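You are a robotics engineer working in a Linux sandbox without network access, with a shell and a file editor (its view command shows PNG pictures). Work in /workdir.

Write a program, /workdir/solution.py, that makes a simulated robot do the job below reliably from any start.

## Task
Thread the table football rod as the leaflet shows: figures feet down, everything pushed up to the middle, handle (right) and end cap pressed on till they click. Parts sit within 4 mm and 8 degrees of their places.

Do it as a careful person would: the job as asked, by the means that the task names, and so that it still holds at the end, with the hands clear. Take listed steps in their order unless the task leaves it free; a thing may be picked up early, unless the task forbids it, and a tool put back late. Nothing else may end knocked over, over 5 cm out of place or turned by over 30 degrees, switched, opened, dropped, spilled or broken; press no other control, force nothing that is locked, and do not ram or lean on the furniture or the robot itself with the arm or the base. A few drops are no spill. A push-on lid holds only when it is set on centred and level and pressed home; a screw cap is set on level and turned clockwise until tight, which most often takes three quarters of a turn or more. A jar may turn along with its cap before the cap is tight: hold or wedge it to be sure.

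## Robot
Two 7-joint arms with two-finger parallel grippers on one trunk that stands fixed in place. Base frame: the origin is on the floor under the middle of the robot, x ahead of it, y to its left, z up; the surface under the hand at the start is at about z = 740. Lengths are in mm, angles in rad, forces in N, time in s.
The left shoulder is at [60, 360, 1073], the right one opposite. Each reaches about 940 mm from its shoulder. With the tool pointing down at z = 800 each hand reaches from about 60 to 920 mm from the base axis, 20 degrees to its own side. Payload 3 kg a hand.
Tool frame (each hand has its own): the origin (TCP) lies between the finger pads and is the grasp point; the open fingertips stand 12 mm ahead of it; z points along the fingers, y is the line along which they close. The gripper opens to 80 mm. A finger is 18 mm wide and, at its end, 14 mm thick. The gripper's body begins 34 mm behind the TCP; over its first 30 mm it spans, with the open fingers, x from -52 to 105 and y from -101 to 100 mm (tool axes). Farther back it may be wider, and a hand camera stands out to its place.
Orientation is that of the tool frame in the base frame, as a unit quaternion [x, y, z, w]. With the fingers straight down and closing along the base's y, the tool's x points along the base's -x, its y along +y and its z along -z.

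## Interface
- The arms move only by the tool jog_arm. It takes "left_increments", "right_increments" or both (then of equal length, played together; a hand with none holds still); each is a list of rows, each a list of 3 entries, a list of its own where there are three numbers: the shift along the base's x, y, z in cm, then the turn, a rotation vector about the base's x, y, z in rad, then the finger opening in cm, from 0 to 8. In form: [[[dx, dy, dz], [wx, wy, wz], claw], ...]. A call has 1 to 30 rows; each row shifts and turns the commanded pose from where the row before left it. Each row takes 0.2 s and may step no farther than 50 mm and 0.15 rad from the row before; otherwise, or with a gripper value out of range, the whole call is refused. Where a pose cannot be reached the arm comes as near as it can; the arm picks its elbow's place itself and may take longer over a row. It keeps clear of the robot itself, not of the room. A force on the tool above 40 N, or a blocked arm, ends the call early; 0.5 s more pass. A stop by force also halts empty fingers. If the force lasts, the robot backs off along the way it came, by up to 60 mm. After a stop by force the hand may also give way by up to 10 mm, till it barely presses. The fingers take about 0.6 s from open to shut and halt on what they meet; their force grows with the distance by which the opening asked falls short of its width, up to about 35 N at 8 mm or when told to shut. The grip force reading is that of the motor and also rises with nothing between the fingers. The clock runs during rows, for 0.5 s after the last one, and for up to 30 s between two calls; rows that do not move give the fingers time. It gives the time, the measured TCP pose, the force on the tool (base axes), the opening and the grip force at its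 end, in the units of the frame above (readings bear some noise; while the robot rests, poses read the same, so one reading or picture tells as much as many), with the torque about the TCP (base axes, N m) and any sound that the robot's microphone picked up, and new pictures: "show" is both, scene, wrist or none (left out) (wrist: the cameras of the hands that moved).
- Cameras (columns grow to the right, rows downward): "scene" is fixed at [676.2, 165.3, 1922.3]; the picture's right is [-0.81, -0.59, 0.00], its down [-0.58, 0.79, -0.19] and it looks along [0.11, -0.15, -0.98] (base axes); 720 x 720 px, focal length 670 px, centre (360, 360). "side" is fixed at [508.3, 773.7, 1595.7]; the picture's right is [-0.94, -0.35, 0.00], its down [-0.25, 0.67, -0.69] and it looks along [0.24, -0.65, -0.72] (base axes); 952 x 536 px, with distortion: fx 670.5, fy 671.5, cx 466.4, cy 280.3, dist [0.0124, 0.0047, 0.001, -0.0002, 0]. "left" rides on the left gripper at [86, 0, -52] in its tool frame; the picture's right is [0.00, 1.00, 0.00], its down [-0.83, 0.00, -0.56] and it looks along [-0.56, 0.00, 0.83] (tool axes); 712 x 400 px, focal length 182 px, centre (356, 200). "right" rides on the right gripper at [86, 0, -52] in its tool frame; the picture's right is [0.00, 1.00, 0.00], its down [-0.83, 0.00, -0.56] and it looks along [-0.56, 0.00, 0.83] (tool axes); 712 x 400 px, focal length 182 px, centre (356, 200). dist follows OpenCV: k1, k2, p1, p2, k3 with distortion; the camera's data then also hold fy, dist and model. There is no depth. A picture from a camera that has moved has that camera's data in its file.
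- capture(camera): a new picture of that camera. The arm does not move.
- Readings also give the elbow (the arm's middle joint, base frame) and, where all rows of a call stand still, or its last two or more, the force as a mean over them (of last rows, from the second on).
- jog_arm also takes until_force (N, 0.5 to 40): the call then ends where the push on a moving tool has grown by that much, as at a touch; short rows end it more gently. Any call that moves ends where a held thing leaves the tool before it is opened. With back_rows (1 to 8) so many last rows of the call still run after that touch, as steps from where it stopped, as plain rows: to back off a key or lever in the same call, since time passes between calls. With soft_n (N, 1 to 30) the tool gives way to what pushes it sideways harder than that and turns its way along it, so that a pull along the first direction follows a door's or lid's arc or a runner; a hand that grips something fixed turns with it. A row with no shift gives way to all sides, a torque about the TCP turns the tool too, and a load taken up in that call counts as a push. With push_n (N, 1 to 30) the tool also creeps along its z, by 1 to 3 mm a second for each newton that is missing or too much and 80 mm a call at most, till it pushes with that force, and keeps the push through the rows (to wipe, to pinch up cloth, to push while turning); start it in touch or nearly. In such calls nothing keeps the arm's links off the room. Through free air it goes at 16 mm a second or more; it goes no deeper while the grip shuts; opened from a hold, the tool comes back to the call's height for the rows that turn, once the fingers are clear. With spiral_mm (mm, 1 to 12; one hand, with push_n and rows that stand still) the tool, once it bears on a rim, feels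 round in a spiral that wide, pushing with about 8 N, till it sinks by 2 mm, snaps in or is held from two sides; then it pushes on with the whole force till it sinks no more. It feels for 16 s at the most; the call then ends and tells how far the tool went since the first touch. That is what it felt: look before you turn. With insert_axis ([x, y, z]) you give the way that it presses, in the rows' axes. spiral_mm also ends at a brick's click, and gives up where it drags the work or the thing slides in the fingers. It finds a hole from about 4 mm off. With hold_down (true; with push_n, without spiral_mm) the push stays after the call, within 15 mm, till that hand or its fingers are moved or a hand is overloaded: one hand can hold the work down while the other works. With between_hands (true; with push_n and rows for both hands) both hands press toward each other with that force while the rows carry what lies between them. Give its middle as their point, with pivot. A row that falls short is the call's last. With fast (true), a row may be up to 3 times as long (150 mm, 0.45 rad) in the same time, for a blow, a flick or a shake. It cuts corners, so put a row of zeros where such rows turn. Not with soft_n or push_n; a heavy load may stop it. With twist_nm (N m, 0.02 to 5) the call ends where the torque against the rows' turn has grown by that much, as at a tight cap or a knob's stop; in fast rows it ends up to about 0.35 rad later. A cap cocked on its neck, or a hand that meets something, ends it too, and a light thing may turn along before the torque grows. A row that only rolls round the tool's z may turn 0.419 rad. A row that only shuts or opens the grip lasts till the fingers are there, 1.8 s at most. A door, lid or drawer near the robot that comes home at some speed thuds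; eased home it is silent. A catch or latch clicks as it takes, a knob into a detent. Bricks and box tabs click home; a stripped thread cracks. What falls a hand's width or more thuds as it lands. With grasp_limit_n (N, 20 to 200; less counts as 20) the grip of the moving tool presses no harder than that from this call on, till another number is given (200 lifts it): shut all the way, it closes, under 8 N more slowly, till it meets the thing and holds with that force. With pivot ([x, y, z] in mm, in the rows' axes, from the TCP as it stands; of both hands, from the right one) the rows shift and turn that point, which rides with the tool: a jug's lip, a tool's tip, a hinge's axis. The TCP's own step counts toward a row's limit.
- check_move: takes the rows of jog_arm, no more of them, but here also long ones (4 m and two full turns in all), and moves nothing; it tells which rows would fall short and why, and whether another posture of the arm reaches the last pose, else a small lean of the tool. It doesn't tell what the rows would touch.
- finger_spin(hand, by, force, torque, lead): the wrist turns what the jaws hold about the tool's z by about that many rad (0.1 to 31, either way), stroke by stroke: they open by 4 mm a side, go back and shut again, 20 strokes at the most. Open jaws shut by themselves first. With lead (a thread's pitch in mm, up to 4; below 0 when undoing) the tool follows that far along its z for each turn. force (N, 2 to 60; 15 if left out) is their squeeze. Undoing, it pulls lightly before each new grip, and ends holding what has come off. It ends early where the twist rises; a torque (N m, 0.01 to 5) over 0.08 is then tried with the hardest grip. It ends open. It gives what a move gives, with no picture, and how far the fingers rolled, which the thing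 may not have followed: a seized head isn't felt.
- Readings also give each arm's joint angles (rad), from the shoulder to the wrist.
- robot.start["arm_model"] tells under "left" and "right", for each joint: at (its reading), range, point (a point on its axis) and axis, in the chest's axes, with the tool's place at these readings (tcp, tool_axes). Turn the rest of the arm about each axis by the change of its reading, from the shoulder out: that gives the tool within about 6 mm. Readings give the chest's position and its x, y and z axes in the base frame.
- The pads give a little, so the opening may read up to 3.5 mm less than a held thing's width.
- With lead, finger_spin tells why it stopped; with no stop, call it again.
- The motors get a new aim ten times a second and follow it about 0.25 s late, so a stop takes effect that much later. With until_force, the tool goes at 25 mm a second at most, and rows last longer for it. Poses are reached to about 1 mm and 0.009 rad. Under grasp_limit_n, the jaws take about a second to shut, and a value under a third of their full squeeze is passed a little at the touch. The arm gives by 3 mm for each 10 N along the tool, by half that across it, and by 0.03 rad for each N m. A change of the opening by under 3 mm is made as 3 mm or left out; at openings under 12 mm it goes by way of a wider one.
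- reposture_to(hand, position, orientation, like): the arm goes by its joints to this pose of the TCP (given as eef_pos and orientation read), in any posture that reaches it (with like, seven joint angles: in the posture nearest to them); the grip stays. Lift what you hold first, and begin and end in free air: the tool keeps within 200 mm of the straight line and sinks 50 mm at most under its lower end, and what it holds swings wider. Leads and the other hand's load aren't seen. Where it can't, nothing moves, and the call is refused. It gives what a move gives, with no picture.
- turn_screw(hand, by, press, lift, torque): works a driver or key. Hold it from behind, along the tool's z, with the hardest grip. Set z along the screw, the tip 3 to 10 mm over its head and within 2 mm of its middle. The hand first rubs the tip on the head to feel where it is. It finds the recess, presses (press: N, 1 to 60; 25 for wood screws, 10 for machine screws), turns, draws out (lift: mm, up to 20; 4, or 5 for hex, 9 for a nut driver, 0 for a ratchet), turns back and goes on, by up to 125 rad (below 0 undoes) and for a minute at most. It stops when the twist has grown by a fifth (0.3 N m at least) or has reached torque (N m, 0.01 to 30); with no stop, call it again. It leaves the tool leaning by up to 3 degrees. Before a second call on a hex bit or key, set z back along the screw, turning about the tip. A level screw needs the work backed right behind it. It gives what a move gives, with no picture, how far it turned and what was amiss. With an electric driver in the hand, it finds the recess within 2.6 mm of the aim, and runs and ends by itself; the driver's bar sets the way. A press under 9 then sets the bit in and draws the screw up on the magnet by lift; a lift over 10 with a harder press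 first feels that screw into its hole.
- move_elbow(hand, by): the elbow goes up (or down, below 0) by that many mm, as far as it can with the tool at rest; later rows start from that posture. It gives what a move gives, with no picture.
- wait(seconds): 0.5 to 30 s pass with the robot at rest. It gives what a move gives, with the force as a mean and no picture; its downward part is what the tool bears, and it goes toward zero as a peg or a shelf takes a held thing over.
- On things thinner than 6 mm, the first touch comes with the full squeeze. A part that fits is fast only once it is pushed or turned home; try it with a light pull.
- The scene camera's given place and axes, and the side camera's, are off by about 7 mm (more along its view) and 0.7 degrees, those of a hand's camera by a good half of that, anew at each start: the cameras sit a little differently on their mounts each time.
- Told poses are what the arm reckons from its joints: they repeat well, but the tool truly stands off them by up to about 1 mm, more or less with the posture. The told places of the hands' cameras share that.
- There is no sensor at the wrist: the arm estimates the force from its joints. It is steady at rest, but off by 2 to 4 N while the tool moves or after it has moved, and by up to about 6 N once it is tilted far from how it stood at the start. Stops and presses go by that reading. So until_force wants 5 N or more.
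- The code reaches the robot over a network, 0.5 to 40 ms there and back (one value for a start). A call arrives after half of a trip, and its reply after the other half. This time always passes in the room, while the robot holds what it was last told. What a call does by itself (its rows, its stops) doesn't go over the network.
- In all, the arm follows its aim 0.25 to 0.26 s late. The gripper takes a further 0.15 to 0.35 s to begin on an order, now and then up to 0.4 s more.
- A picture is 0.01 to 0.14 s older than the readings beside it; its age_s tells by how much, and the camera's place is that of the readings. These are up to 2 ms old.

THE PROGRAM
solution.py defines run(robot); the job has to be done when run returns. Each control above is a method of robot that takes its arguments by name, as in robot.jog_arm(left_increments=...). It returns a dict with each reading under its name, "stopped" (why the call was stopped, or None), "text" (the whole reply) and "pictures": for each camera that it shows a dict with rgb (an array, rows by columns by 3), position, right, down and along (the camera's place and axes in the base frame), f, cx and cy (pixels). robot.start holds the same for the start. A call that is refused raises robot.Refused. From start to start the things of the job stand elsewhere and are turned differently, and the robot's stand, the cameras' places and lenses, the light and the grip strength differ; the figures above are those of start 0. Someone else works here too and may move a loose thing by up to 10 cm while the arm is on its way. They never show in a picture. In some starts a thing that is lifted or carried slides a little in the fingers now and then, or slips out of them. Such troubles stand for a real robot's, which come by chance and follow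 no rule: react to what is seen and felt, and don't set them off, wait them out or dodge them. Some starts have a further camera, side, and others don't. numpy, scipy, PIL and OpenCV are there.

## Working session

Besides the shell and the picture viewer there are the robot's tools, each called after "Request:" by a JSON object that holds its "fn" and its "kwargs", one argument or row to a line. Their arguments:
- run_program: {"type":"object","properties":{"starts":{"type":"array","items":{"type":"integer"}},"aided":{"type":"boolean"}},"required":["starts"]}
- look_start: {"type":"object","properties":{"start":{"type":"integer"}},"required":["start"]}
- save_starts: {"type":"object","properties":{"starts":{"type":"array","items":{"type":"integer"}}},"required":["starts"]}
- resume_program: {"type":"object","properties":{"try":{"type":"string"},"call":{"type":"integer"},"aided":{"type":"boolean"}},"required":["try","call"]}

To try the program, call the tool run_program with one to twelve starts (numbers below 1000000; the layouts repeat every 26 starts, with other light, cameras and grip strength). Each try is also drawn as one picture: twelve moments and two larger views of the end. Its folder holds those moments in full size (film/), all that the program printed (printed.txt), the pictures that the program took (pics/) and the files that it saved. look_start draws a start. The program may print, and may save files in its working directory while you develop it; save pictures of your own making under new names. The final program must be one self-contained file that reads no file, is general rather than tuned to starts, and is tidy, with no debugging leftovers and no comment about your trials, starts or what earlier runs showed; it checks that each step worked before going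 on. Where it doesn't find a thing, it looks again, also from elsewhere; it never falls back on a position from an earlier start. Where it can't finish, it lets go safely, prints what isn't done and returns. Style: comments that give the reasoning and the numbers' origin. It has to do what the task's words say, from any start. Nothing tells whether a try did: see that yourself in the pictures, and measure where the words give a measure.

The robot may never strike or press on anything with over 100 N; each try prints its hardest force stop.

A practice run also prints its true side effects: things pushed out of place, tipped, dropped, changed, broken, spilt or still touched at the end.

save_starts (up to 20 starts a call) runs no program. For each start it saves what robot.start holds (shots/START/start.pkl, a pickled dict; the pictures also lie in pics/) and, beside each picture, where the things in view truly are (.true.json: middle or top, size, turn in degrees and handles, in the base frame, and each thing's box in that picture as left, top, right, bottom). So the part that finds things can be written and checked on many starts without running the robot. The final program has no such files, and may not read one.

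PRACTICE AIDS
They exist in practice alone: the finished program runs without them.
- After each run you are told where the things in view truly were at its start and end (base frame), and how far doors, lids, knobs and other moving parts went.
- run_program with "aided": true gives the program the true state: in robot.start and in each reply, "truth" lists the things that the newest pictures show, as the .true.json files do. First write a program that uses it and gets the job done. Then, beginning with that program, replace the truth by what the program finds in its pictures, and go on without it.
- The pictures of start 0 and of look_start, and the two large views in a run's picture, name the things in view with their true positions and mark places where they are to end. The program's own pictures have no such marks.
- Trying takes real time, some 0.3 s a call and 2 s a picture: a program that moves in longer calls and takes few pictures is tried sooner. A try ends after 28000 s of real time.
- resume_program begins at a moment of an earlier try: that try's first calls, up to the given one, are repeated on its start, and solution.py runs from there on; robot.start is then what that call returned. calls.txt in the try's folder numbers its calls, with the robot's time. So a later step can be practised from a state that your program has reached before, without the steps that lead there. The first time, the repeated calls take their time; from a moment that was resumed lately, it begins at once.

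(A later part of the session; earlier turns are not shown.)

```bash
cd /workdir && sed -n 1,380p src/p5_job.py
```

```text
# ---------------------------------------------------------------- the job

class Half:
    """One hand, with its board and its half of the rod. Outward is +1 on the left, -1 on the right."""

    def __init__(self, robot, room, side, outward, last):
        self.hand, self.room, self.outward = Hand(robot, side), room, outward
        self.rod = None         # at the rod's middle, x along this half
        self.board = self.board_home = None
        # The part in the fingers, the grip that took it, and its pose in the tool's frame.
        self.held = self.grip = self.in_hand = None
        self.reach = {}
        self.seating = SAME     # the axes that it is to have in the rod's frame
        self.parts, seat = [], COLLAR
        points = [grid(*[np.linspace(-half, half, int(half / 3)) for half in BOARD_HALF], [0])]
        for kind, along, across in ORDER + [(last, *LAST_CRADLE)]:
            cradle = resting_poses(kind)[0].shifted([along, -outward * across, 0])
            self.parts.append(Part(kind, cradle, ROD_HALF - DEPTH[kind.name] if kind is last else seat))
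            points.append(cloud(cradle_shape(kind)) + level(cradle.at))
            seat += kind.length
        self.board_cloud = np.vstack(points)
        room.halves.append(self)

    def note(self, *what):
        pass

    # ------------------------------------------------------------ getting about

    def boxes(self):
        """The hand with its load."""
        load = [self.in_hand.place(solid) for solid in self.held.kind.shape] if self.held else []
        return (hand_boxes(max(self.hand.opening, self.hand.width))
                + [(solid.min(0), solid.max(0)) for solid in load])

    def first_free(self, ways, margin):
        """The first of the ways that keeps the margin all along, without repeated poses."""
        boxes, points = self.boxes(), self.room.obstacles()

        def steps(first, second):
            return np.linalg.norm(second.at - first.at) / 8 + degrees_between(first.axes, second.axes) / 3.5

        for way in ways:
            way = way[:1] + [pose for before, pose in zip(way, way[1:]) if steps(before, pose) > .01]
            if all(clearance(first.towards(second, share), boxes, points) > margin
                   for first, second in zip(way, way[1:])
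                   for share in np.linspace(0, 1, int(steps(first, second)) + 2)):
                return way
        return None

    @staticmethod
    def turned_via(first, last):
        """A pose between two that are turned so far apart that the wrist must go by way of WIDE."""
        far = abs(heading(first.axes) - heading(last.axes)) > 150
        return [Pose((first.at + last.at) / 2, WIDE)] if far else []

    def route(self, goal):
        """The lowest way to the pose that keeps clear: up, along and across the rod, down."""
        start, boxes, points = self.hand.aim, self.boxes(), self.room.obstacles()
        margin = min(8, clearance(start, boxes, points) - 1, clearance(goal, boxes, points) - 1)

        def ways():
            lowest = max(start.at[2], goal.at[2])
            for height in [lowest, *[h for h in TABLE + np.arange(130, 330, 20) if h > lowest + 5]]:
                first, last = start.at_height(height), goal.at_height(height)
                yield [start, first, *self.turned_via(first, last), last, goal]
                # Under the rod, the hand has to go in and out from the robot's side.
                for aside in 40, 90:
                    out, back_in = start.shifted(-aside * X), goal.shifted(-aside * X)
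                    for lead, tail in ([start, out], [goal]), ([start], [back_in, goal]):
                        first, last = lead[-1].at_height(height), tail[0].at_height(height)
                        yield [*lead, first, *self.turned_via(first, last), last, *tail]

        way = self.first_free(ways(), max(margin, 0))
        if way is None:
            # The hand stands nearer to something than it should: leave upward, and come from high up.
            first, last = start.at_height(TABLE + 300), goal.at_height(TABLE + 300)
            way = self.first_free([[first, *self.turned_via(first, last), last, goal]], 0)
        if way is None:
            raise Trouble('there is no free way')
        return way[1:] if len(way) > 1 and way[0] is start else way

    def travel(self, goal, opening=None):
        hand = self.hand
        if opening is not None:
            hand.opening = opening
        hand.move(*self.route(goal), step=30 if self.held else 40, rest=1)
        self.arrive(goal)

    def arrive(self, goal):
        self.hand.settle()
        if np.linalg.norm(self.hand.pose.at - goal.at) > 12:
            raise Trouble('the arm did not get there')

    def carry(self, goal):
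        """Take the held part to the rod's tip so that it has little to fall, and nothing to hit.

        It goes low, down the free lane of the board. It crosses to the rod only beyond the tip,
        since the hand could not get at a part that lay under the rod.
        """
        hand, start = self.hand, self.hand.aim
        along, aside = self.rod.local(start.at)[:2]
        beyond = max(self.rod.local(goal.at)[0], ROD_HALF + 40)
        lane = aside
        if self.room.support(start.at) > TABLE and any(part.state == 'cradle' for part in self.parts):
            lane = self.rod.local(self.board.place(self.board.local(start.at) * X))[1]

        def ways():
            for height in start.at[2] + np.arange(16, 200, 8):
                first = Pose(self.rod.place([along, lane, 0]), start.axes).at_height(height)
                corner = Pose(self.rod.place([beyond, lane, 0]), goal.axes).at_height(height)
                last = Pose(self.rod.place([beyond, self.outward * 45, 0]), goal.axes)
                last = last.at_height(max(height, goal.at[2]))
                for rise in [], [corner.at_height(last.at[2])]:
                    yield [start.at_height(height), first, *self.turned_via(first, corner), corner, *rise, last, goal]

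        way = self.first_free(ways(), 4)
        if way is None:
            return self.travel(goal)
        hand.move(start.shifted(8 * UP), *way, step=30)
        self.arrive(goal)

    def park(self):
        self.travel(Pose(np.array([450, self.outward * 420, TABLE + 310]), WIDE))

    def overview(self, x, y, height):
        self.travel(Pose(np.array([x, y, TABLE + height]), WIDE), 80)
        return self.hand.look()

    # ------------------------------------------------------------ the rod

    def survey_room(self):
        """Find the stand, the rod, both boards and the dish from high over the table."""
        room = self.room
        for x, y in (700, 0), (720, 120), (680, -120), (740, -40), (640, 60):
            view = self.overview(x, y, 310)
            stand = find_stand(view)
            rod = stand and find_rod(view, stand)
            if rod:
                room.rod, room.stand = rod, rod.at_height(TABLE)
                for half in room.halves:
                    half.rod = Pose(rod.at, upright(half.outward * rod.axes[:, 0]))
                    half.set_board(find_board(view, half.rod))
                return
        raise Trouble('the rod was not found')

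    def find_dish(self, view):
        view.hide(self.hand_solids() + self.room.solids())
        for _, pose in sightings(view, BALL, self.room, [Pose(22 * UP, SAME)]):
            self.note('ball', pose.at, _, looks_right(view, BALL, pose))
            if self.off_rod(pose.at) > 0 and self.room.support(pose.at) == TABLE and looks_right(view, BALL, pose):
                self.room.dish = Pose(pose.at, SAME).at_height(TABLE)
                return

    def hand_solids(self):
        return [self.hand.pose.place(box(*zip(low, high))) for low, high in hand_boxes(self.hand.width)[3:]]

    def over_rod(self, distance, height=0):
        return Pose(self.rod.place([distance, 0, height]), self.rod.axes @ FLIP)

    def off_rod(self, point):
        """How far the point lies from the rod, on the robot's side."""
        return self.outward * self.rod.local(point)[1]

    def feel_rod(self):
        """Measure this half of the rod by touch, which also takes out this arm's own errors."""
        hand, points = self.hand, []
        for distance in 240, 375:
            self.travel(self.over_rod(distance, 55), 50)
            if hand.touch(self.over_rod(distance, 0), 8):
                raise Trouble('something lies on the rod')
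            hand.grip(0, grasp_limit_n=20)      # the arm gives way until the rod is between the pads
            if abs(hand.width - 2 * ROD_RADIUS) > 2:
                raise Trouble('the rod is not where it was seen')
            points.append(hand.pose.at)
            hand.relax()
            hand.grip(40)
            hand.move(hand.aim.back(45))
        along = upright(points[1] - points[0])
        self.rod = Pose(level(points[1]) - 375 * along[:, 0] + self.rod.at[2] * UP, along)

        hand.grip(0, grasp_limit_n=200)
        if not hand.touch(self.over_rod(375, 8), 5):
            raise Trouble('the top of the rod was not felt')
        self.rod = self.rod.at_height(hand.pose.at[2] - TIPS - ROD_RADIUS)
        hand.move(self.over_rod(375, 40))
        self.travel(self.over_rod(ROD_HALF + PAD + 25, -2))
        if not hand.touch(self.over_rod(ROD_HALF + PAD - 20, -2), 5):
            raise Trouble("the rod's tip was not felt")
        self.rod = self.rod.shifted((self.rod.local(hand.pose.at)[0] - PAD - ROD_HALF) * along[:, 0])
        hand.move(self.over_rod(ROD_HALF + PAD + 20, 20))
        self.room.rod = Pose(self.rod.at, upright(self.outward * along[:, 0]))

    # ------------------------------------------------------------ the board

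    def set_board(self, board):
        if board:
            self.board = board
            for part in self.parts:
                if part.state == 'cradle':
                    part.pose = board.times(part.cradle)

    def survey_board(self):
        middle = self.board.at if self.board else self.rod.place([220, 0, 0]) - 140 * X
        for back, aside, height in (25, 0, 210), (0, 80, 260), (50, -80, 300):
            view = self.overview(middle[0] - back, middle[1] + aside, height)
            board = find_board(view, self.rod)
            if board:
                self.set_board(board)
                self.board_home = self.board_home or board
                return view
        raise Trouble('the board was not found')

    def drag_board(self, goal):
        """Press the open fingertips on the lane between the cradles, and slide the board along."""
        hand, board = self.hand, self.board
        goal = goal.shifted(7 * unit(goal.at - board.at))   # the arm lags the pull by this much
        press = Pose(np.array([-10, 7 * self.outward, TIPS]), downward(self.outward * Y, 6))
        self.travel(board.times(press).shifted(30 * UP), 80)
        if not hand.touch(board.times(press).shifted(-8 * UP), 6):
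            raise Trouble('the board was not felt')
        start, end = hand.aim, goal.times(press).at_height(hand.aim.at[2])
        # It has to be one call of at most 30 rows, for the press to last.
        hand.move(end, step=max(6, np.linalg.norm(end.at - start.at) / 25),
                  turning=max(1.4, degrees_between(start.axes, end.axes) / 25), wait=4, push_n=24)
        hand.settle()
        hand.move(hand.aim.shifted(45 * UP), step=15, rest=2)
        hand.settle()
        self.set_board(goal)

    def draw_board_out(self):
        """Draw the board from under the rod, until the hand fits between its parts and the rod.

        The hand is 105 mm wide to each side and a threaded part 17.5, so the far row of cradles
        must be 124 mm from the rod. Returns the last view of the board.
        """
        for _ in range(4):
            view = self.survey_board()
            if all(self.off_rod(part.pose.at) > 124 for part in self.parts if part.state == 'cradle'):
                return view
            way = LAST_CRADLE[1] + 138 - self.off_rod(self.board.at)
            self.drag_board(Pose(self.board.at + way * self.outward * self.rod.axes[:, 1], self.rod.axes))
        raise Trouble('the board does not come out from under the rod')

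    def put_board_back(self):
        for _ in range(4):
            self.survey_board()
            board, home = self.board, self.board_home
            if np.linalg.norm(home.at - board.at) < 25 and degrees_between(board.axes, home.axes) < 15:
                return
            self.drag_board(board.towards(home, .88))     # short of it, to keep the hand off the rod
        raise Trouble('the board is not back in its place')

    # ------------------------------------------------------------ looking for a part

    def look_down_on(self, point):
        """A picture from straight above, where a wrong height does not shift the place."""
        hand, points = self.hand, self.room.obstacles()
        for nearer, height in (0, 130), (0, 165), (40, 165), (0, 200), (60, 200), (120, 200):
            for axes in WIDE, downward(self.outward * Y):
                camera = level(point) - nearer * X + (TABLE + height) * UP
                tool = Pose(camera - axes @ hand.mount, axes)
                # The rod must not stand between the camera and the point.
                past_rod = camera + (point - camera) * (height - ROD_HEIGHT) / height
                hidden = abs(self.off_rod(past_rod)) < 18 and self.rod.local(past_rod)[0] < ROD_HALF + 10
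                if not hidden and clearance(tool, hand_boxes(80), points) > 10 and hand.reaches(tool):
                    self.travel(tool, 80)
                    return hand.look()
        return None

    def search_table(self, part, view):
        """Look closely at what may be the part in the view. True if it was."""
        kind, room = part.kind, self.room
        view.hide(self.hand_solids() + room.solids())
        for score, guess in sightings(view, kind, room, resting_poses(kind))[:3]:
            self.note('sighting', part, guess, score)
            close = score > .3 and self.look_down_on(guess.at)
            if not close:
                continue
            close.hide(self.hand_solids() + room.solids())
            for score, pose in sightings(close, kind, room, resting_poses(kind)):
                self.note('close', part, pose, score, looks_right(close, kind, pose))
                if np.linalg.norm(pose.at - guess.at) < 60 and looks_right(close, kind, pose):
                    part.state, part.pose, part.view = 'loose', pose, close
                    cradle = self.board.times(part.cradle)
                    lined_up = abs(pose.axes[:, 0] @ cradle.axes[:, 0]) if kind.name not in DEPTH \
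                        else pose.axes[:, 0] @ cradle.axes[:, 0]
                    if np.linalg.norm(pose.at - cradle.at) < 6 and lined_up > .98:
                        part.state, part.pose = 'cradle', Pose(level(pose.at) + cradle.at[2] * UP, cradle.axes)
                    return True
        return False

    def on_rod(self, kind, distance, seating=SAME):
        """The pose of a part on the rod with its inner face this far from the middle."""
        return self.rod.times(Pose((distance + kind.length / 2) * X, seating))

    def distance(self, part):
        return self.rod.local(part.pose.at)[0] - part.kind.length / 2

    def see_on_rod(self, part, near):
        """Look for the part along the rod from above this distance. True if it is there."""
        kind, view = part.kind, None
        spot = self.over_rod(min(near + kind.length / 2, ROD_HALF + 10), HOVER)
        if np.linalg.norm(self.hand.pose.at - spot.at) > 55:
            self.travel(spot, 50)
        view = self.hand.look()

        def pose(change):
            return self.on_rod(kind, change[0], turn(X, change[1]))

        def score(change):
            total, area = view.cover(kind.shape, pose(change), kind.colour)
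            return view.outline(kind.shape, pose(change)) + .3 * total / area

        distances = np.arange(max(part.seat - 2, near - 90), min(near + 60, ROD_HALF - min(kind.length / 2, 15)), 2)
        start = max(grid(distances, (-24, -12, 0, 12, 24) if kind is FIGURE else (0,)), key=score)
        change, top = climb(score, (1, 4 if kind is FIGURE else 0), start)
        self.note('seen', part, change[0] - part.seat, change[0] - near, change[1], top)
        if top < .45:
            return False
        self.set_on_rod(part, *change)
        return True

    def set_on_rod(self, part, distance, swing=0):
        """Note the part's place on the rod, and that of those which it has pushed along."""
        part.state, part.pose = 'rod', self.on_rod(part.kind, distance, turn(X, swing))
        for earlier in self.parts[:self.parts.index(part)][::-1]:
            distance = max(min(self.distance(earlier), distance - earlier.kind.length), earlier.seat)
            earlier.pose = self.on_rod(earlier.kind, distance)

    def search(self, part):
        """Find a part that is not where it should be: on the rod, the board or the table."""
        last = self.rod.local(part.pose.at)
        near = np.clip(last[0] - part.kind.length / 2, part.seat, ROD_HALF - part.kind.length / 2)
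        if abs(last[1]) < 30 and self.see_on_rod(part, near):
            return
        if self.search_table(part, self.draw_board_out()):
            return
        for along, aside, height in (470, 130, 230), (200, 120, 260), (500, 50, 260), (0, 150, 260), (-300, 150, 300):
            x, y = self.rod.place([along, self.outward * aside, 0])[:2]
            if self.hand.reaches(Pose(np.array([x, y, TABLE + height]), WIDE)):
                if self.search_table(part, self.overview(x, y, height)):
                    return
        if not any(self.see_on_rod(part, near) for near in np.arange(ROD_HALF - 60, part.seat, -120)):
            raise Stuck(f'the {part.kind.name} is not to be found')

    # ------------------------------------------------------------ taking and putting down

    def usual_grip(self, part):
        """From above, camera outward, the fingertips 2.5 mm over the cradles' 4 mm rails."""
        kind = part.kind
        point = part.pose.place(kind.hold * X)
        height = point[2] + 4 if kind is FIGURE else BOARD_TOP + 6.5 + TIPS
        return Grip(Pose(point, downward(part.pose.axes[:, 0])).at_height(height), part.pose,
                    kind.width, kind.width + 16, 0)

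    def first_stage(self, kind, in_hand, seating):
        """The tool's poses before the rod's tip, and with the part just far enough on to stay."""
        on = ROD_HALF - DEPTH[kind.name] + 3 if kind.name in DEPTH else ROD_HALF - kind.length / 2 - 20
        return [self.on_rod(kind, distance, seating).times(in_hand.inverse()) for distance in (ROD_HALF + GAP, on)]

    def in_reach(self, pose):
        """Whether the arm gets to the pose from a neutral one. Near poses share their answer."""
        key = (*np.round(pose.at / 8), *np.round(pose.axes.ravel() * 15))
        if key not in self.reach:
            neutral = Pose(self.rod.place([300, self.outward * 170, 100]), WIDE)
            self.reach[key] = abs(heading(pose.axes)) < 130 and self.hand.reaches(neutral, pose)
        return self.reach[key]

    def threading_grip(self, part, pose):
        """The easiest grip on the part in this pose that can also thread it: (grip, seating) or None."""
        kind, options = part.kind, []
        points, own = self.room.obstacles(without=part), pose.place(part.cloud)
        for grip in grips(kind, pose):
            in_hand = grip.tool.inverse().times(grip.part)
            if abs(in_hand.axes[1, 0]) < .5 or kind is FIGURE:      # no pad covers the bore
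                options += [(grip.cost + cost, grip, axes) for cost, axes in seatings(kind, in_hand, self.outward)]
        known = {}
        for _, grip, seating in sorted(options, key=lambda option: option[0]):
```

```bash
cd /workdir && sed -n 380,720p src/p5_job.py; cat src/dev.py src/dev_inject.py src/dev_skip.py
```

```text
        for _, grip, seating in sorted(options, key=lambda option: option[0]):
            if id(grip) not in known:
                known[id(grip)] = fitted(grip, points, own)
            grip = known[id(grip)]
            if grip:
                stage = self.first_stage(kind, grip.tool.inverse().times(grip.part), seating)
                if (all(clearance(tool, hand_boxes(grip.opening), points) > 0 for tool in stage)
                        and all(map(self.in_reach, [*stage, grip.tool]))):
                    return grip, seating
        return None

    def plan(self, part):
        """How to take a loose part: (grip, seating, None), or (grip, None, a better place for it)."""
        direct = self.threading_grip(part, part.pose)
        if direct:
            return (*direct, None)
        points, own = self.room.obstacles(without=part), part.pose.place(part.cloud)
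        options = (fitted(grip, points, own) for grip in sorted(grips(part.kind, part.pose), key=lambda g: g.cost))
        options = list(islice((grip for grip in options if grip and self.in_reach(grip.tool)), 5))
        for place in islice(self.better_places(part), 60 if options else 0):
            for grip in options:
                tool = place.times(grip.part.inverse()).times(grip.tool)
                if (all(clearance(tool.back(way), hand_boxes(grip.opening), points) > 0 for way in (0, 25, HOVER))
                        and self.in_reach(tool)):
                    if self.threading_grip(part, place):
                        return grip, None, place
                    break
        raise Stuck(f'the {part.kind.name} lies where the hand cannot take it')

    def better_places(self, part):
        """Poses for a part that keep its way of resting: its cradle, then free spots on the table."""
        pose, cradle = part.pose, self.board.times(part.cradle)
        if abs(pose.axes[2] @ cradle.axes[2]) > .9:
            yield cradle
            if part.kind is not FIGURE:
                yield cradle.slid(0, 0, 180)
        points = self.room.obstacles(without=part)
        height = TABLE + pose.at[2] - self.room.support(pose.at)
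        facing = upright(pose.axes[:, 0 if abs(pose.axes[2, 0]) < .7 and part.kind is not FIGURE else 2])
        spots = self.rod.place(grid(np.arange(-40, 561, 30), self.outward * np.arange(70, 220, 30), [0]))
        for spot in sorted(spots, key=lambda spot: np.linalg.norm(spot - pose.at) - .5 * self.off_rod(spot)):
            for degrees in range(0, 360, 45):
                place = Pose(spot, turn(UP, degrees) @ facing.T @ pose.axes).at_height(height)
                own = place.place(np.vstack(part.kind.shape))
                near = points[np.linalg.norm(points - place.at, axis=1) < 120]
                if self.room.on_table(own, 35).all() and (cdist(own, near) > 25).all():
                    yield place

    def take(self, part, grip):
        """Look at the part from just behind the grip, correct that, and close on the part."""
        hand, kind = self.hand, part.kind
        self.travel(grip.tool.back(HOVER), grip.opening)
        view = hand.look()
        if part.state == 'cradle':
            pose, _ = fit_resting([view], kind, part.pose, (2, 2, 0))
        else:
            pose, _ = fit_resting([view, part.view or view], kind, part.pose, (2, 2, 4, 2 if part.view else 0))
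        self.note('locate', part, part.pose.local(pose.at), degrees_between(pose.axes, part.pose.axes), view.outline(kind.shape, pose))
        if np.linalg.norm(pose.at - part.pose.at) > 8 or not looks_right(view, kind, pose):
            raise Trouble(f'the {kind.name} is not where it was')
        change = pose.times(part.pose.inverse())
        if abs(pose.axes[2, 0]) > .7 and kind is not FIGURE:    # upright and round, it has no direction
            change = Pose(pose.at - part.pose.at, SAME)
        tool = change.times(grip.tool)
        grip = grip._replace(tool=tool.at_height(max(tool.at[2], grip.tool.at[2])), part=change.times(grip.part))
        part.pose = pose
        hand.move(grip.tool.back(30), step=20)
        if hand.touch(grip.tool, 8):
            if hand.pose.at[2] > grip.tool.at[2] + 4:
                raise Trouble(f'the fingers met something over the {kind.name}')
            hand.move(hand.pose.shifted(.5 * UP))
        self.close(part, grip)

    def close(self, part, grip):
        hand = self.hand
        self.grip = grip
        # The full squeeze would flatten the rubber bumper's bore.
        hand.grip(0, grasp_limit_n=20 if part.kind is BUMPER else 200)
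        self.note('closed', part, hand.width, grip.width)
        if not -5 < hand.width - grip.width < 2.5:
            raise Trouble(f'the fingers missed the {part.kind.name}')
        # The pads have brought the part to their middle and into line with them.
        self.held = part
        planned = grip.tool.inverse().times(grip.part)
        self.in_hand = planned.shifted(-grip.tool.local(hand.pose.at) * [1, 0, 1])
        if part.state != 'rod':
            part.state = 'held'
        hand.relax()

    def put_down(self, place):
        hand, part = self.hand, self.held
        tool = place.times(self.in_hand.inverse())
        self.travel(tool.back(40))
        hand.touch(tool.shifted(-2 * UP), 6)
        self.let_go()
        part.state, part.pose, part.view = 'loose', place, None

    def let_go(self):
        hand = self.hand
        hand.relax()
        if self.grip:
            hand.grip(max(self.grip.opening, hand.width + 8))
        self.held = self.grip = None
        hand.move(hand.aim.back(HOVER), step=25, rest=1)
        hand.settle()

    # ------------------------------------------------------------ on the rod

    def carrying(self, distance):
        """The tool's pose that has the held part on the rod's axis at this distance."""
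        return self.on_rod(self.held.kind, distance, self.seating).times(self.in_hand.inverse())

    def lean_for(self, part, in_hand):
        """A seating for the usual grip. Near the rod's middle the hand must lean towards the robot."""
        for lean in (0,) if part.kind is FIGURE else (0, 20, 35):
            seating = turn(X, -self.outward * lean)
            if self.hand.reaches(*[self.on_rod(part.kind, distance, seating).times(in_hand.inverse())
                                   for distance in (ROD_HALF, part.seat - 30)]):
                return seating
        return SAME

    def check_figure(self):
        """A figure is heavy and long enough to slide or turn between the pads: look how it sits."""
        hand = self.hand
        view, before = hand.look(), hand.pose.times(self.in_hand)
        pose = fit_held_figure(view, hand.pose, before)
        self.note('held', before.local(pose.at), degrees_between(pose.axes, before.axes), hand.width)
        moved = np.linalg.norm(pose.at - before.at) > 5 or degrees_between(pose.axes, before.axes) > 5
        if moved and looks_right(view, FIGURE, pose):
            self.in_hand = hand.pose.inverse().times(pose)
            hand.move(hand.aim.shifted(15 * self.rod.axes[:, 0]))
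            hand.move(self.carrying(ROD_HALF + 20), step=15, rest=1)
            hand.settle()
            return True
        return False

    def thread(self, part):
        """Bring the part on to the rod's tip, feeling round for the bore if it does not go.

        Returns whether it still sits in the fingers as it was taken.
        """
        hand, kind = self.hand, part.kind
        self.carry(self.carrying(ROD_HALF + GAP))
        moved = kind is FIGURE and self.check_figure()
        depth = min(20, DEPTH.get(kind.name, 30) - 10)
        # The rod has to part the squeezed rubber, which takes more force.
        force = 25 if kind is BUMPER else 12
        hand.clicked = False
        # The chamfers catch about 2.5 mm, and a part slides mostly downward between the pads.
        for lift, aside in [(z, 0) for z in (0, 3, -3, 6, -6, 9)] + [(0, 3), (0, -3), (3, 3), (3, -3)]:
            shift = lift * UP + aside * self.rod.axes[:, 1]
            if lift or aside:
                hand.move(self.carrying(ROD_HALF + 5).shifted(shift), step=8)
            hand.touch(self.carrying(ROD_HALF - depth).shifted(shift), force, step=5)
            got = (self.carrying(ROD_HALF).at - hand.pose.at) @ self.rod.axes[:, 0]
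            self.note('thread', part, lift, aside, got, hand.force)
            if got > 7:
                break
            hand.move(self.carrying(ROD_HALF + 5).shifted(shift), step=8)
        else:
            hand.move(self.carrying(ROD_HALF + 20))
            raise Trouble(f'the {kind.name} does not go on the rod')
        # The rod now tells where the part sits in the fingers.
        hand.relax()
        self.set_on_rod(part, ROD_HALF - got)
        self.note('in hand', self.in_hand.at, hand.pose.local(part.pose.at))
        self.in_hand = Pose(hand.pose.local(part.pose.at), self.in_hand.axes)
        return not moved

    def bring(self, part):
        """Get a part from the board or the table on to the rod, or else to a better place."""
        hand, usual = self.hand, part.state == 'cradle'
        if usual:
            grip, place = self.usual_grip(part), None
            self.seating = self.lean_for(part, grip.tool.inverse().times(grip.part))
        else:
            grip, self.seating, place = self.plan(part)
            self.note('plan', part, 'tool', grip.tool, grip.width, grip.opening, 'seating', self.seating is not None and Pose(0, self.seating), 'place', place)
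        self.take(part, grip)
        if not usual:
            hand.move(hand.aim.shifted(4 * UP), hand.aim.shifted(4 * UP).back(30), step=10)
        if place:
            self.put_down(place)
        elif not (self.thread(part) and usual):
            # This grip would foul the rod farther on: leave the part near the tip, to take it anew.
            hand.touch(self.first_stage(part.kind, self.in_hand, self.seating)[1], 12)
            self.set_on_rod(part, self.held_distance())
            self.let_go()
            part.state = 'lost'

    def held_distance(self):
        return self.rod.local(self.hand.pose.place(self.in_hand.at))[0] - self.held.kind.length / 2

    def take_on_rod(self, part):
        hand, kind = self.hand, part.kind
        in_hand = Pose(np.array([-kind.hold, 0, PAD_MIDDLE]), FLIP)
        self.seating = self.lean_for(part, in_hand)
        pose = self.on_rod(kind, self.distance(part), self.seating)
        grip = Grip(pose.times(in_hand.inverse()), pose, kind.width, kind.width + 16, 0)
        self.travel(grip.tool.back(HOVER), grip.opening)
        if hand.touch(grip.tool, 8) and hand.pose.at[2] > grip.tool.at[2] + 3:
            raise Trouble(f'the fingers met something over the {kind.name}')
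        self.close(part, grip)
        self.in_hand = Pose(hand.pose.local(pose.at), FLIP)

    def goal(self, part):
        """Where the hand leaves a part on the rod.

        The next part pushes a figure the last stretch, over which it swings into hanging plumb.
        This also spares the arm the reach to the middle with the hand upright.
        """
        return max(part.seat + 35, 200) if part.kind is FIGURE else part.seat

    def push_home(self, part):
        """Slide the held part inward until it rests on the one before it."""
        hand, goal = self.hand, self.goal(part)
        if part.kind is FIGURE:
            hand.move(self.carrying(min(goal, self.held_distance())), step=10)
            return
        if self.held_distance() > goal + 10:
            hand.move(self.carrying(goal + 10), step=10)
        for force in 8, 16:
            hand.touch(self.carrying(goal - 6), force)
            if self.held_distance() < goal + 2.5:
                break
        self.note('home', part, self.held_distance() - goal)

    def press_on(self, part):
        """Press the handle or cap on until it clicks.

        The arm gives 1.6 N a mm, so its aim goes up to 24 mm beyond, for just under 40 N.
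        """
        hand = self.hand
        hand.touch(self.carrying(part.seat), 12)
        for beyond in 0, 5, 10, 14, 17, 20, 22, 24:
            if hand.clicked:
                return
            hand.move(self.carrying(part.seat - beyond), step=2.5, rest=1)
            self.note('press', part, beyond, self.held_distance() - part.seat, hand.force, hand.clicked)

    def finish(self, part):
        """Take a part that is on the rod to its place, let go, and look whether it is there."""
        if not self.held:
            self.take_on_rod(part)
        closed = part.kind.name in DEPTH
        (self.press_on if closed else self.push_home)(part)
        felt = self.held_distance()
        self.set_on_rod(part, felt)
        self.let_go()
        if not self.see_on_rod(part, felt):
            raise Trouble(f'the {part.kind.name} is not on the rod')
        # Touch is good to 1 mm and the picture to 2.5; a figure's place is not final yet.
        errors = np.array([felt, self.distance(part)]) - self.goal(part)
        if (errors < ((15, 15) if part.kind is FIGURE else (2.5, 4.5))).all() and (self.hand.clicked or not closed):
            part.state = 'home'

    def break_off(self, part):
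        """After a failed step: get the hand empty and clear, and count the part as lost."""
        hand = self.hand
        if self.held:
            part.pose = hand.pose.times(self.in_hand)
        if part.state == 'held' and hand.width > self.grip.width / 2:
            try:
                self.put_down(self.grip.part)
            except Trouble:
                self.let_go()
        else:
            self.let_go()
        part.state = 'lost'

    def fit(self, part):
        steps = {'lost': self.search, 'cradle': self.bring, 'loose': self.bring, 'rod': self.finish}
        for _ in range(24):
            if part.state == 'home':
                return
            try:
                steps[part.state](part)
            except Stuck:
                raise
            except Trouble as trouble:
                self.note('TROUBLE', part, repr(trouble)[:70])
                self.break_off(part)
        raise Stuck(f'the {part.kind.name} would not go to its place')

    def set_plumb(self, part):
        """Friction can keep a figure a few degrees askew. Pads that close on its head right it."""
        hand = self.hand
        for _ in range(3):
            view = self.overview(*self.rod.place([part.seat + 60, self.outward * 90, 0])[:2], 200)

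            def score(change):
                pose = self.on_rod(FIGURE, part.seat + change[0], turn(X, change[1]))
                total, area = view.cover(FIGURE.shape, pose, 'red')
                return view.outline(FIGURE.shape, pose) + .3 * total / area

            change, top = climb(score, (1.5, 4), max(grid([0], np.arange(-30, 31, 3)), key=score))
            self.note('plumb', change, top)
            if abs(change[1]) < 3:
                return
            head = self.on_rod(FIGURE, part.seat).place((HEAD + 3) * UP)
            tools = [Pose(head, downward(self.rod.axes[:, 0], pitch)).back(PAD_MIDDLE) for pitch in (0, 12, 24, 34)]
            tool = next((tool for tool in tools if self.in_reach(tool.back(40)) and self.in_reach(tool)), tools[-1])
            self.travel(tool.back(40), 50)
            if not hand.touch(tool, 8):
                hand.grip(0, grasp_limit_n=20)
                self.note('head', hand.width, hand.force, tool)
                hand.grip(40)
            hand.move(tool.back(HOVER))
        raise Trouble('a figure hangs askew')

    def work(self):
        self.find_dish(self.survey_board())
        self.draw_board_out()
        self.feel_rod()
        for part in self.parts:
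            self.fit(part)
        for part in self.parts:
            if part.kind is FIGURE:
                self.set_plumb(part)


def run(robot):
    room = Room()
    right, left = Half(robot, room, 'right', -1, HANDLE), Half(robot, room, 'left', 1, CAP)
    left.park()
    right.survey_room()
    for half in right, left:
        try:
            half.work()
        except Trouble as trouble:
            print(f'The {half.hand.side} half is not done: {trouble}.')
            half.let_go()
        half.put_board_back()
        half.park()


# ======== development logging
import pickle, sys, traceback
np.set_printoptions(precision=1, suppress=True, linewidth=200)
_T = {'t': 0, 'n': 0, 'truth': None}
def _f(x):
    if isinstance(x, Part): return x.kind.name
    if isinstance(x, Pose): return f'{x.at} x{np.round(x.axes[:,0]*100).astype(int)} z{np.round(x.axes[:,2]*100).astype(int)}'
    if isinstance(x, (float, np.floating)): return f'{x:.2f}'
    return str(x)
def _out(*a):
    with open('notes.txt', 'a') as f: print(f"[{_T['n']} {_T['t']:.0f}]", *map(_f, a), file=f)
Half.note = lambda s, *w: _out(s.hand.side[0], *w)
_look = Hand.look
def _look2(s):
    v = _look(s)
    tag = sys._getframe(1).f_code.co_name
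    if tag in ('overview',): tag = sys._getframe(2).f_code.co_name
    _T['k'] = _T.get('k', -1) + 1
    with open('log.pkl', 'ab') as f:
        pickle.dump(dict(tag=tag, pic=_T['pic'], p=s.pose.at, R=s.pose.axes, w=s.width, hand=s.side, part=_T.get('part') and _T['part'].kind.name, solids=[x.astype(np.float32) for x in _T['half'].room.solids()] if _T.get('half') else None, boards=[h.board and tuple(h.board) for h in _T['half'].room.halves] if _T.get('half') else None, truth=_T['truth'], pos=v.position, cast=np.median(s.casts, axis=0), n=_T['n']), f)
    _out('  pic', _T['k'], tag)
    if tag == 'look_down_on' and _T['truth'] and _T.get('part'):
        nm = _T['part'].kind.name
        _out('  TRUTH', [(x['centre'], x['yaw'], x['tilt']) for x in _T['truth'] if nm in x['name'] and np.linalg.norm(np.array(x['centre'][:2]) - v.position[:2]) < 140])
    return v
Hand.look = _look2
class _Spy:
    def __init__(s, r): s.r = r; s.start = r.start; s.Refused = r.Refused
    def __getattr__(s, name):
        def call(**k):
            o = _T['hook'](s.r, k) if name == 'jog_arm' and _T.get('hook') else getattr(s.r, name)(**k)
            _T['n'] += 1; _T['t'] = o.get('time', _T['t'])
            if name == 'capture': _T['pic'] = o['pictures'][k['camera']]; _T['truth'] = o.get('truth')
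            st = o.get('stopped')
            if st and 'as much as was asked' not in st or 'heard' in o: _out('  !!', sys._getframe(2).f_code.co_name, sys._getframe(3).f_code.co_name, st and st[:70], o.get('heard'))
            return o
        return call
def _wrap(name):
    f = getattr(Half, name)
    def g(s, *a, **k):
        try: r = f(s, *a, **k)
        except Trouble as e:
            _out('  TROUBLE in', name, repr(e)[:120]); raise
        _out(s.hand.side[0], name, 'rod', s.rod and s.rod.at, s.rod and np.degrees(np.arctan2(s.rod.axes[0,0], abs(s.rod.axes[1,0]))), 'board', s.board and s.board.at[:2], s.board and np.degrees(np.arctan2(s.board.axes[0,0], abs(s.board.axes[1,0]))))
        return r
    setattr(Half, name, g)
for _n in ('survey_room', 'survey_board', 'feel_rod'): _wrap(_n)
_fit0 = Half.fit
def _fit1(s, part):
    _T['part'] = part; _T['half'] = s
    _fit0(s, part)
Half.fit = _fit1
_run = run
def run(robot):
    _run(_Spy(robot))
# ---- development only: let go of a carried part at a random moment, to practise finding it again
_P, _T0, _T1 = .5, .5, 5.
_close = Half.close
def _close2(s, part, grip):
    first = not hasattr(part, 'tried'); part.tried = True
    _close(s, part, grip)
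    if 'rng' not in _T: _T['rng'] = np.random.default_rng(int(abs(s.hand.mount.sum()) * 1000))
    _T['hook'] = None
    if first and _T['rng'].random() < _P:
        left = [int(_T['rng'].uniform(_T0, _T1) / .2)]
        def hook(r, k):
            key = s.hand.side + '_increments'
            if not s.held or key not in k or k[key][0][2] > 0: _T['hook'] = None; return r.jog_arm(**k)
            rows = k[key]
            if left[0] >= len(rows):
                left[0] -= len(rows) + 2; left[0] = max(left[0], 0); return r.jog_arm(**k)
            _T['hook'] = None; n = left[0]
            rows = rows[:n] + [[a, b, min(8, (s.hand.width + 8) / 10)] for a, b, c in (rows[n:] + [[[0, 0, 0], [0, 0, 0], 0]] * 3)[:3]]
            o = dict(r.jog_arm(**{**k, key: rows[:30]}))
            _out('  DROP', part, 'row', n, o[s.hand.side + '_eef_pos'])
            o[s.hand.side + '_gripper_width'] = 0.; o['stopped'] = 'the held thing left the tool'
            return o
        _T['hook'] = hook
Half.close = _close2
_fit = Half.fit
def _fit2(s, part):
    try: _fit(s, part)
    except Trouble as e:
        _out('  SKIP', part, repr(e)[:100]); print('SKIP', s.hand.side, part.kind.name, e); s.let_go()
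        s.overview(720, 80 + s.outward * 330, 260)
        _out('  TRUTH', [(x['centre'], x['yaw'], x['tilt']) for x in _T['truth'] or [] if part.kind.name in x['name']])
        if part.state != 'loose': part.pose = None
        for q in s.parts[s.parts.index(part) + 1:-1]: q.seat -= part.kind.length
        s.skipped = getattr(s, 'skipped', []) + [part]
Half.fit = _fit2
_sor = Half.set_on_rod
def _sor2(s, part, *a):
    allp = s.parts; s.parts = [p for p in allp if p not in getattr(s, 'skipped', [])]
    try: _sor(s, part, *a)
    finally: s.parts = allp
Half.set_on_rod = _sor2
_plumb = Half.set_plumb
Half.set_plumb = lambda s, part: None if part in getattr(s, 'skipped', []) else _plumb(s, part)
```

```bash
cd /workdir && ls runs | tail -8 && ls runs/023_start205 && sed -n 1,110p runs/023_start205/notes.txt | cut -c1-260
```

```text
019_start211
019_start212
019_start213
020_start208
021_start208
022_start212
023_start205
023_start210
calls.txt
film
film.png
log.pkl
notes.txt
pics
printed.txt
solution.py
[3 6]   pic 0 survey_room
[3 6] r survey_room rod [822.6  81.3 854.5] -0.59 board [654.  -99.5] -2.41
[5 9]   pic 1 survey_board
[5 9] r survey_board rod [822.6  81.3 854.5] -0.59 board [ 654.5 -101.5] -2.47
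[5 9] r ball [ 711.3 -388.2  762. ] 1.53 True
[7 10]   pic 2 survey_board
[7 10] r survey_board rod [822.6  81.3 854.5] -0.59 board [ 654.5 -101.9] -2.34
[14 22]   pic 3 survey_board
[14 22] r survey_board rod [822.6  81.3 854.5] -0.59 board [ 647.1 -101.9] -0.59
[34 58] r feel_rod rod [819.4  79.8 854. ] 0.04 board [ 647.1 -101.9] -0.59
[37 62]   pic 4 take
[37 62] r locate figure [ 0.5 -0.7  0. ] 0.00 0.50
[40 67] r closed figure 25.60 26
[42 70]   !! carry thread stopped in row 6 (right hand): the held thing left the tool; the comma None
[42 70] r TROUBLE figure Trouble('stopped in row 6 (right hand): the held thing left the tool; 
[47 77]   pic 5 survey_board
[47 77] r survey_board rod [819.4  79.8 854. ] 0.04 board [ 646.2 -102. ] -0.27
[47 77] r sighting figure [687.9 112.1 752. ] x[   0    0 -100] z[-19  98   0] 1.25
[53 80] r TROUBLE figure Trouble('the arm did not get there')
[57 84]   pic 6 survey_board
[57 84] r survey_board rod [819.4  79.8 854. ] 0.04 board [ 647.1 -101.8] -0.58
[57 84] r sighting figure [689.6 110.4 752. ] x[   0    0 -100] z[-17  98   0] 1.29
[63 87] r TROUBLE figure Trouble('the arm did not get there')
[67 92]   pic 7 survey_board
[67 92] r survey_board rod [819.4  79.8 854. ] 0.04 board [ 646.4 -101.4] -0.90
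[67 92] r sighting figure [688.5 109.7 752. ] x[   0    0 -100] z[-19  98   0] 1.26
[75 96]   pic 8 look_down_on
[75 96]   TRUTH [([687.0, 90.0, 762.0], 90.0, 108), ([687.0, -12.0, 800.0], -90.0, 0), ([711.0, 204.0, 800.0], -111.0, 0)]
[75 96] r close figure [687.2 106.  753. ] x[-99 -13   0] z[-13  99   9] 1.42 True
[78 96] r plan figure tool [691.4  79.5 762.9] x[-45  87 -21] z[ 10 -18 -98] 22 45.96 seating 0 x[100   0   0] z[  0 -96  29] place None
[80 100]   pic 9 take
[80 100] r locate figure [1.8 5.7 2. ] 0.75 0.50
[83 105] r closed figure 21.10 22
[88 117]   pic 10 check_figure
[88 117] r held [ -0.   -3.  -13.5] 14.00 21.10
[91 121] r thread figure 0 0 1.18 [-0.8 -1.9  0.6]
[96 127] r thread figure 3 0 5.48 [-1.  -0.8 -0.4]
[100 132] r thread figure -3 0 5.58 [ 0.7 -3.  -0.4]
[104 136] r thread figure 6 0 5.38 [-0.4 -0.7 -1. ]
[108 141] r thread figure -6 0 5.88 [ 0.9 -2.3 -0.9]
[112 146] r thread figure 9 0 5.68 [ 1.8 -2.7 -0.4]
[116 151] r thread figure 0 3 5.88 [-1.5 -2.4 -0.7]
[120 155] r thread figure 0 -3 4.68 [ 1.9 -3.4  0.8]
[124 160] r thread figure 3 3 5.48 [ 0.  -3.1 -1.7]
[128 165] r thread figure 3 -3 4.88 [ 1.4 -0.7 -0.1]
[130 166] r TROUBLE figure Trouble('the figure does not go on the rod')
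[137 182]   pic 11 survey_board
[137 182] r survey_board rod [819.4  79.8 854. ] 0.04 board [ 651.3 -100.6] -2.08
[137 182] r sighting figure [670.6 115.1 752. ] x[   0    0 -100] z[-79  62   0] 1.45
[142 187]   pic 12 look_down_on
[142 187]   TRUTH [([681.0, 97.0, 761.0], 119.0, 106), ([711.0, 204.0, 800.0], -111.0, 0)]
[142 187] r close figure [667.9 114.5 752. ] x[   0    0 -100] z[-62  78   0] 1.21 False
[145 192]   pic 13 search
[145 192] r sighting figure [680.3 113.1 753. ] x[36 93  0] z[ 93 -36   9] 0.98
[152 197]   pic 14 look_down_on
[152 197]   TRUTH [([681.0, 97.0, 761.0], 119.0, 106), ([711.0, 204.0, 800.0], -111.0, 0)]
[152 197] r close figure [669.3 113.9 752. ] x[   0    0 -100] z[-62  78   0] 1.34 True
[155 197] r plan figure tool [669.  114.8 756.4] x[ 31 -93  21] z[  7 -20 -98] 26 50.22 seating 0 x[-100    0    0] z[  0   0 100] place None
[157 203]   pic 15 take
[157 203] r locate figure [-0.   0.4 -0.3] 0.00 0.46
[160 207] r closed figure 26.90 26
[165 218]   pic 16 check_figure
[165 218] r held [-0.2  0.  -1.2] 3.37 26.90
[167 221] r thread figure 0 0 0.70 [-0.9 -3.7 -1.8]
[171 226] r thread figure 3 0 13.30 [-0.8 -2.4  1.3]
[172 227] r in hand [0.6 0.  4.1] [5.2 0.1 5.1]
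[176 232]   !! grip let_go None thud
[179 237]   pic 17 see_on_rod
[179 237] r seen figure 271.66 -56.94 0.25 0.05
[181 241]   pic 18 survey_board
[181 241] r survey_board rod [819.4  79.8 854. ] 0.04 board [651.5 -99.9] -2.15
[181 241] r sighting figure [ 748.5 -336.4  753. ] x[ 91 -41   0] z[-41 -91   9] 1.49
[184 245]   pic 19 look_down_on
[184 245]   TRUTH [([762.0, -319.0, 751.0], 154.0, 84)]
[184 245] r close figure [ 751.  -338.3  753. ] x[ 90 -44   0] z[-44 -90   9] 1.47 True
[184 245]   SKIP figure Stuck('the figure lies where the hand cannot take it')
[188 254]   pic 20 _fit2
[188 254]   TRUTH [([762.0, -319.0, 751.0], 154.0, 84), ([693.0, -12.0, 800.0], -92.0, 0), ([711.0, 204.0, 800.0], -111.0, 0), ([732.0, 260.0, 800.0], -111.0, 0)]
[192 259]   pic 21 take
[192 259] r locate tube [ 1.5 -0.2  0. ] 0.00 0.60
[195 264] r closed tube 21.10 21
[199 274] r thread tube 0 0 20.43 [-1.  -2.2  1.6]
[200 275] r in hand [34.8  0.   8.5] [34.4  0.6  8.1]
[204 285] r home tube -0.92
[208 289]   pic 22 see_on_rod
[208 289] r seen tube -0.31 0.61 0.00 0.84
[211 291]   pic 23 take
[211 291] r locate figure [ 2.  -0.8  0. ] 0.00 0.51
[214 296] r closed figure 25.60 26
[217 303]   pic 24 check_figure
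[217 303] r held [-0.3  0.  -1.1] 1.00 25.60
[218 305] r thread figure 0 0 20.92 [ 0.1 -0.4  3.2]
[219 306] r in hand [-0.   0.   4.3] [-0.  -0.1  4.9]
[224 313]   pic 25 see_on_rod
[224 313] r seen figure 35.69 0.21 3.25 0.58
[227 316]   pic 26 take
[227 316] r locate washer [ 1.9 -1.1  0. ] 0.00 0.62
[230 321] r closed washer 30.40 31
[233 330] r thread washer 0 0 21.09 [-1.4 -1.   1.1]
[234 330] r in hand [0.2 0.  3.8] [1.5 0.7 4.3]
[237 337] r home washer 1.20
[241 340]   pic 27 see_on_rod
[241 340] r seen washer 1.06 -0.14 0.00 0.78
[244 343]   pic 28 take
[244 343] r locate spring [4.  1.4 0. ] 0.00 0.48
[247 348] r closed spring 20.20 21
[250 357] r thread spring 0 0 19.73 [ 0.6 -0.9 -0.2]
[251 358] r in hand [0.8 0.  8.1] [ 0.8 -0.6  8.6]
[254 365] r home spring 1.77
[258 368]   pic 29 see_on_rod
```

```bash
cd /workdir && tail -22 runs/023_start210/notes.txt | cut -c1-220; tail -14 runs/023_start210/calls.txt | cut -c1-330; cat runs/023_start210/printed.txt | tail -20
```

```text
[174 276] r in hand [-12.4   0.    1.3] [-12.4  -0.5   1.2]
[177 281] r home bearing 0.99
[181 284]   pic 22 see_on_rod
[181 284] r seen bearing 1.25 0.26 0.00 0.71
[184 287]   pic 23 take
[184 287] r locate handle [-3.9  1.9  0. ] 0.00 0.62
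[187 291] r closed handle 30.40 31
[190 298] r thread handle 0 0 19.90 [-1.8 -1.  -1.4]
[191 299] r in hand [-0.1  0.   2.5] [ 0.  -0.2  3.3]
[193 303] r press handle 0 2.80 [-1.4 -7.5 -2.5] False
[194 304] r press handle 5 2.71 [  0.2 -13.7  -2.8] False
[195 305]   !! press_on finish None snap
[195 305] r press handle 10 1.52 [ -1.  -20.7  -2. ] True
[199 310]   pic 24 see_on_rod
[199 310] r seen handle 0.50 -1.02 0.00 0.91
[201 313]   pic 25 set_plumb
[201 313] r plumb [-0.3  0.2] 0.79
[203 315]   pic 26 set_plumb
[203 315] r plumb [0.8 0.8] 0.77
[205 317]   pic 27 survey_board
[205 317] r survey_board rod [819.2  81.  854.6] 0.09 board [ 643.8 -167.2] -0.23
[212 327]   !! drag_board put_board_back stopped in row 4 (right hand): the force on the tool passed its limit  None
199 309.6 s capture
200 313.4 s jog_arm
201 313.5 s capture
202 315.1 s jog_arm
203 315.1 s capture
204 316.9 s jog_arm
205 316.9 s capture
206 319.0 s jog_arm
207 321.6 s jog_arm
208 322.6 s jog_arm
209 323.6 s jog_arm
210 324.6 s jog_arm
211 325.6 s jog_arm
212 326.8 s jog_arm
  File "<frozen runpy>", line 88, in _run_code
  File "solution.py", line 1537, in run
    _run(_Spy(robot))
    ~~~~^^^^^^^^^^^^^
  File "solution.py", line 1479, in run
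    half.put_board_back()
    ~~~~~~~~~~~~~~~~~~~^^
  File "solution.py", line 1019, in put_board_back
    self.drag_board(board.towards(home, .88))     # short of it, to keep the hand off the rod
    ~~~~~~~~~~~~~~~^^^^^^^^^^^^^^^^^^^^^^^^^^
  File "solution.py", line 992, in drag_board
    hand.move(end, step=max(6, np.linalg.norm(end.at - start.at) / 25),
    ~~~~~~~~~^^^^^^^^^^^^^^^^^^^^^^^^^^^^^^^^^^^^^^^^^^^^^^^^^^^^^^^^^^
              turning=max(1.4, degrees_between(start.axes, end.axes) / 25), wait=4, push_n=24)
              ^^^^^^^^^^^^^^^^^^^^^^^^^^^^^^^^^^^^^^^^^^^^^^^^^^^^^^^^^^^^^^^^^^^^^^^^^^^^^^^^
  File "solution.py", line 556, in move
    raise Trouble(stopped)
<run_path>.Trouble: stopped in row 4 (right hand): the force on the tool passed its limit at 40 N (the readings are from after the stop); the commanded pose is now the measured one
```

```bash
cd /workdir && python3 mont.py runs/023_start205 "[8,9,10,14,15,16]" 2 1.0; cat mont.py | head -30
```

```text
import sys,pickle,cv2,numpy as np
def mont(ims,tags,cols,out,s=1.):
    h=max(i.shape[0] for i in ims);w=max(i.shape[1] for i in ims);T=[]
    for im,t in zip(ims,tags):
        c=np.zeros((h,w,3),np.uint8);c[:im.shape[0],:im.shape[1]]=im
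        c=cv2.resize(c,None,fx=s,fy=s,interpolation=cv2.INTER_CUBIC if s>1 else cv2.INTER_AREA)
        cv2.putText(c,str(t),(4,16),0,.55,(255,255,0),1);T.append(c)
    while len(T)%cols:T.append(T[0]*0)
    cv2.imwrite(out,np.vstack([np.hstack(T[i:i+cols]) for i in range(0,len(T),cols)])[...,::-1])
if __name__=='__main__':
    L=__import__('lib0').log(sys.argv[1])
    idx=eval(sys.argv[2]) if len(sys.argv)>2 else range(len(L))
    mont([L[i]['pic']['rgb'] for i in idx],[f"{i} {L[i]['tag']}" for i in idx],int(sys.argv[3]) if len(sys.argv)>3 else 2,'/workdir/v/a.png',float(sys.argv[4]) if len(sys.argv)>4 else 1.)
```

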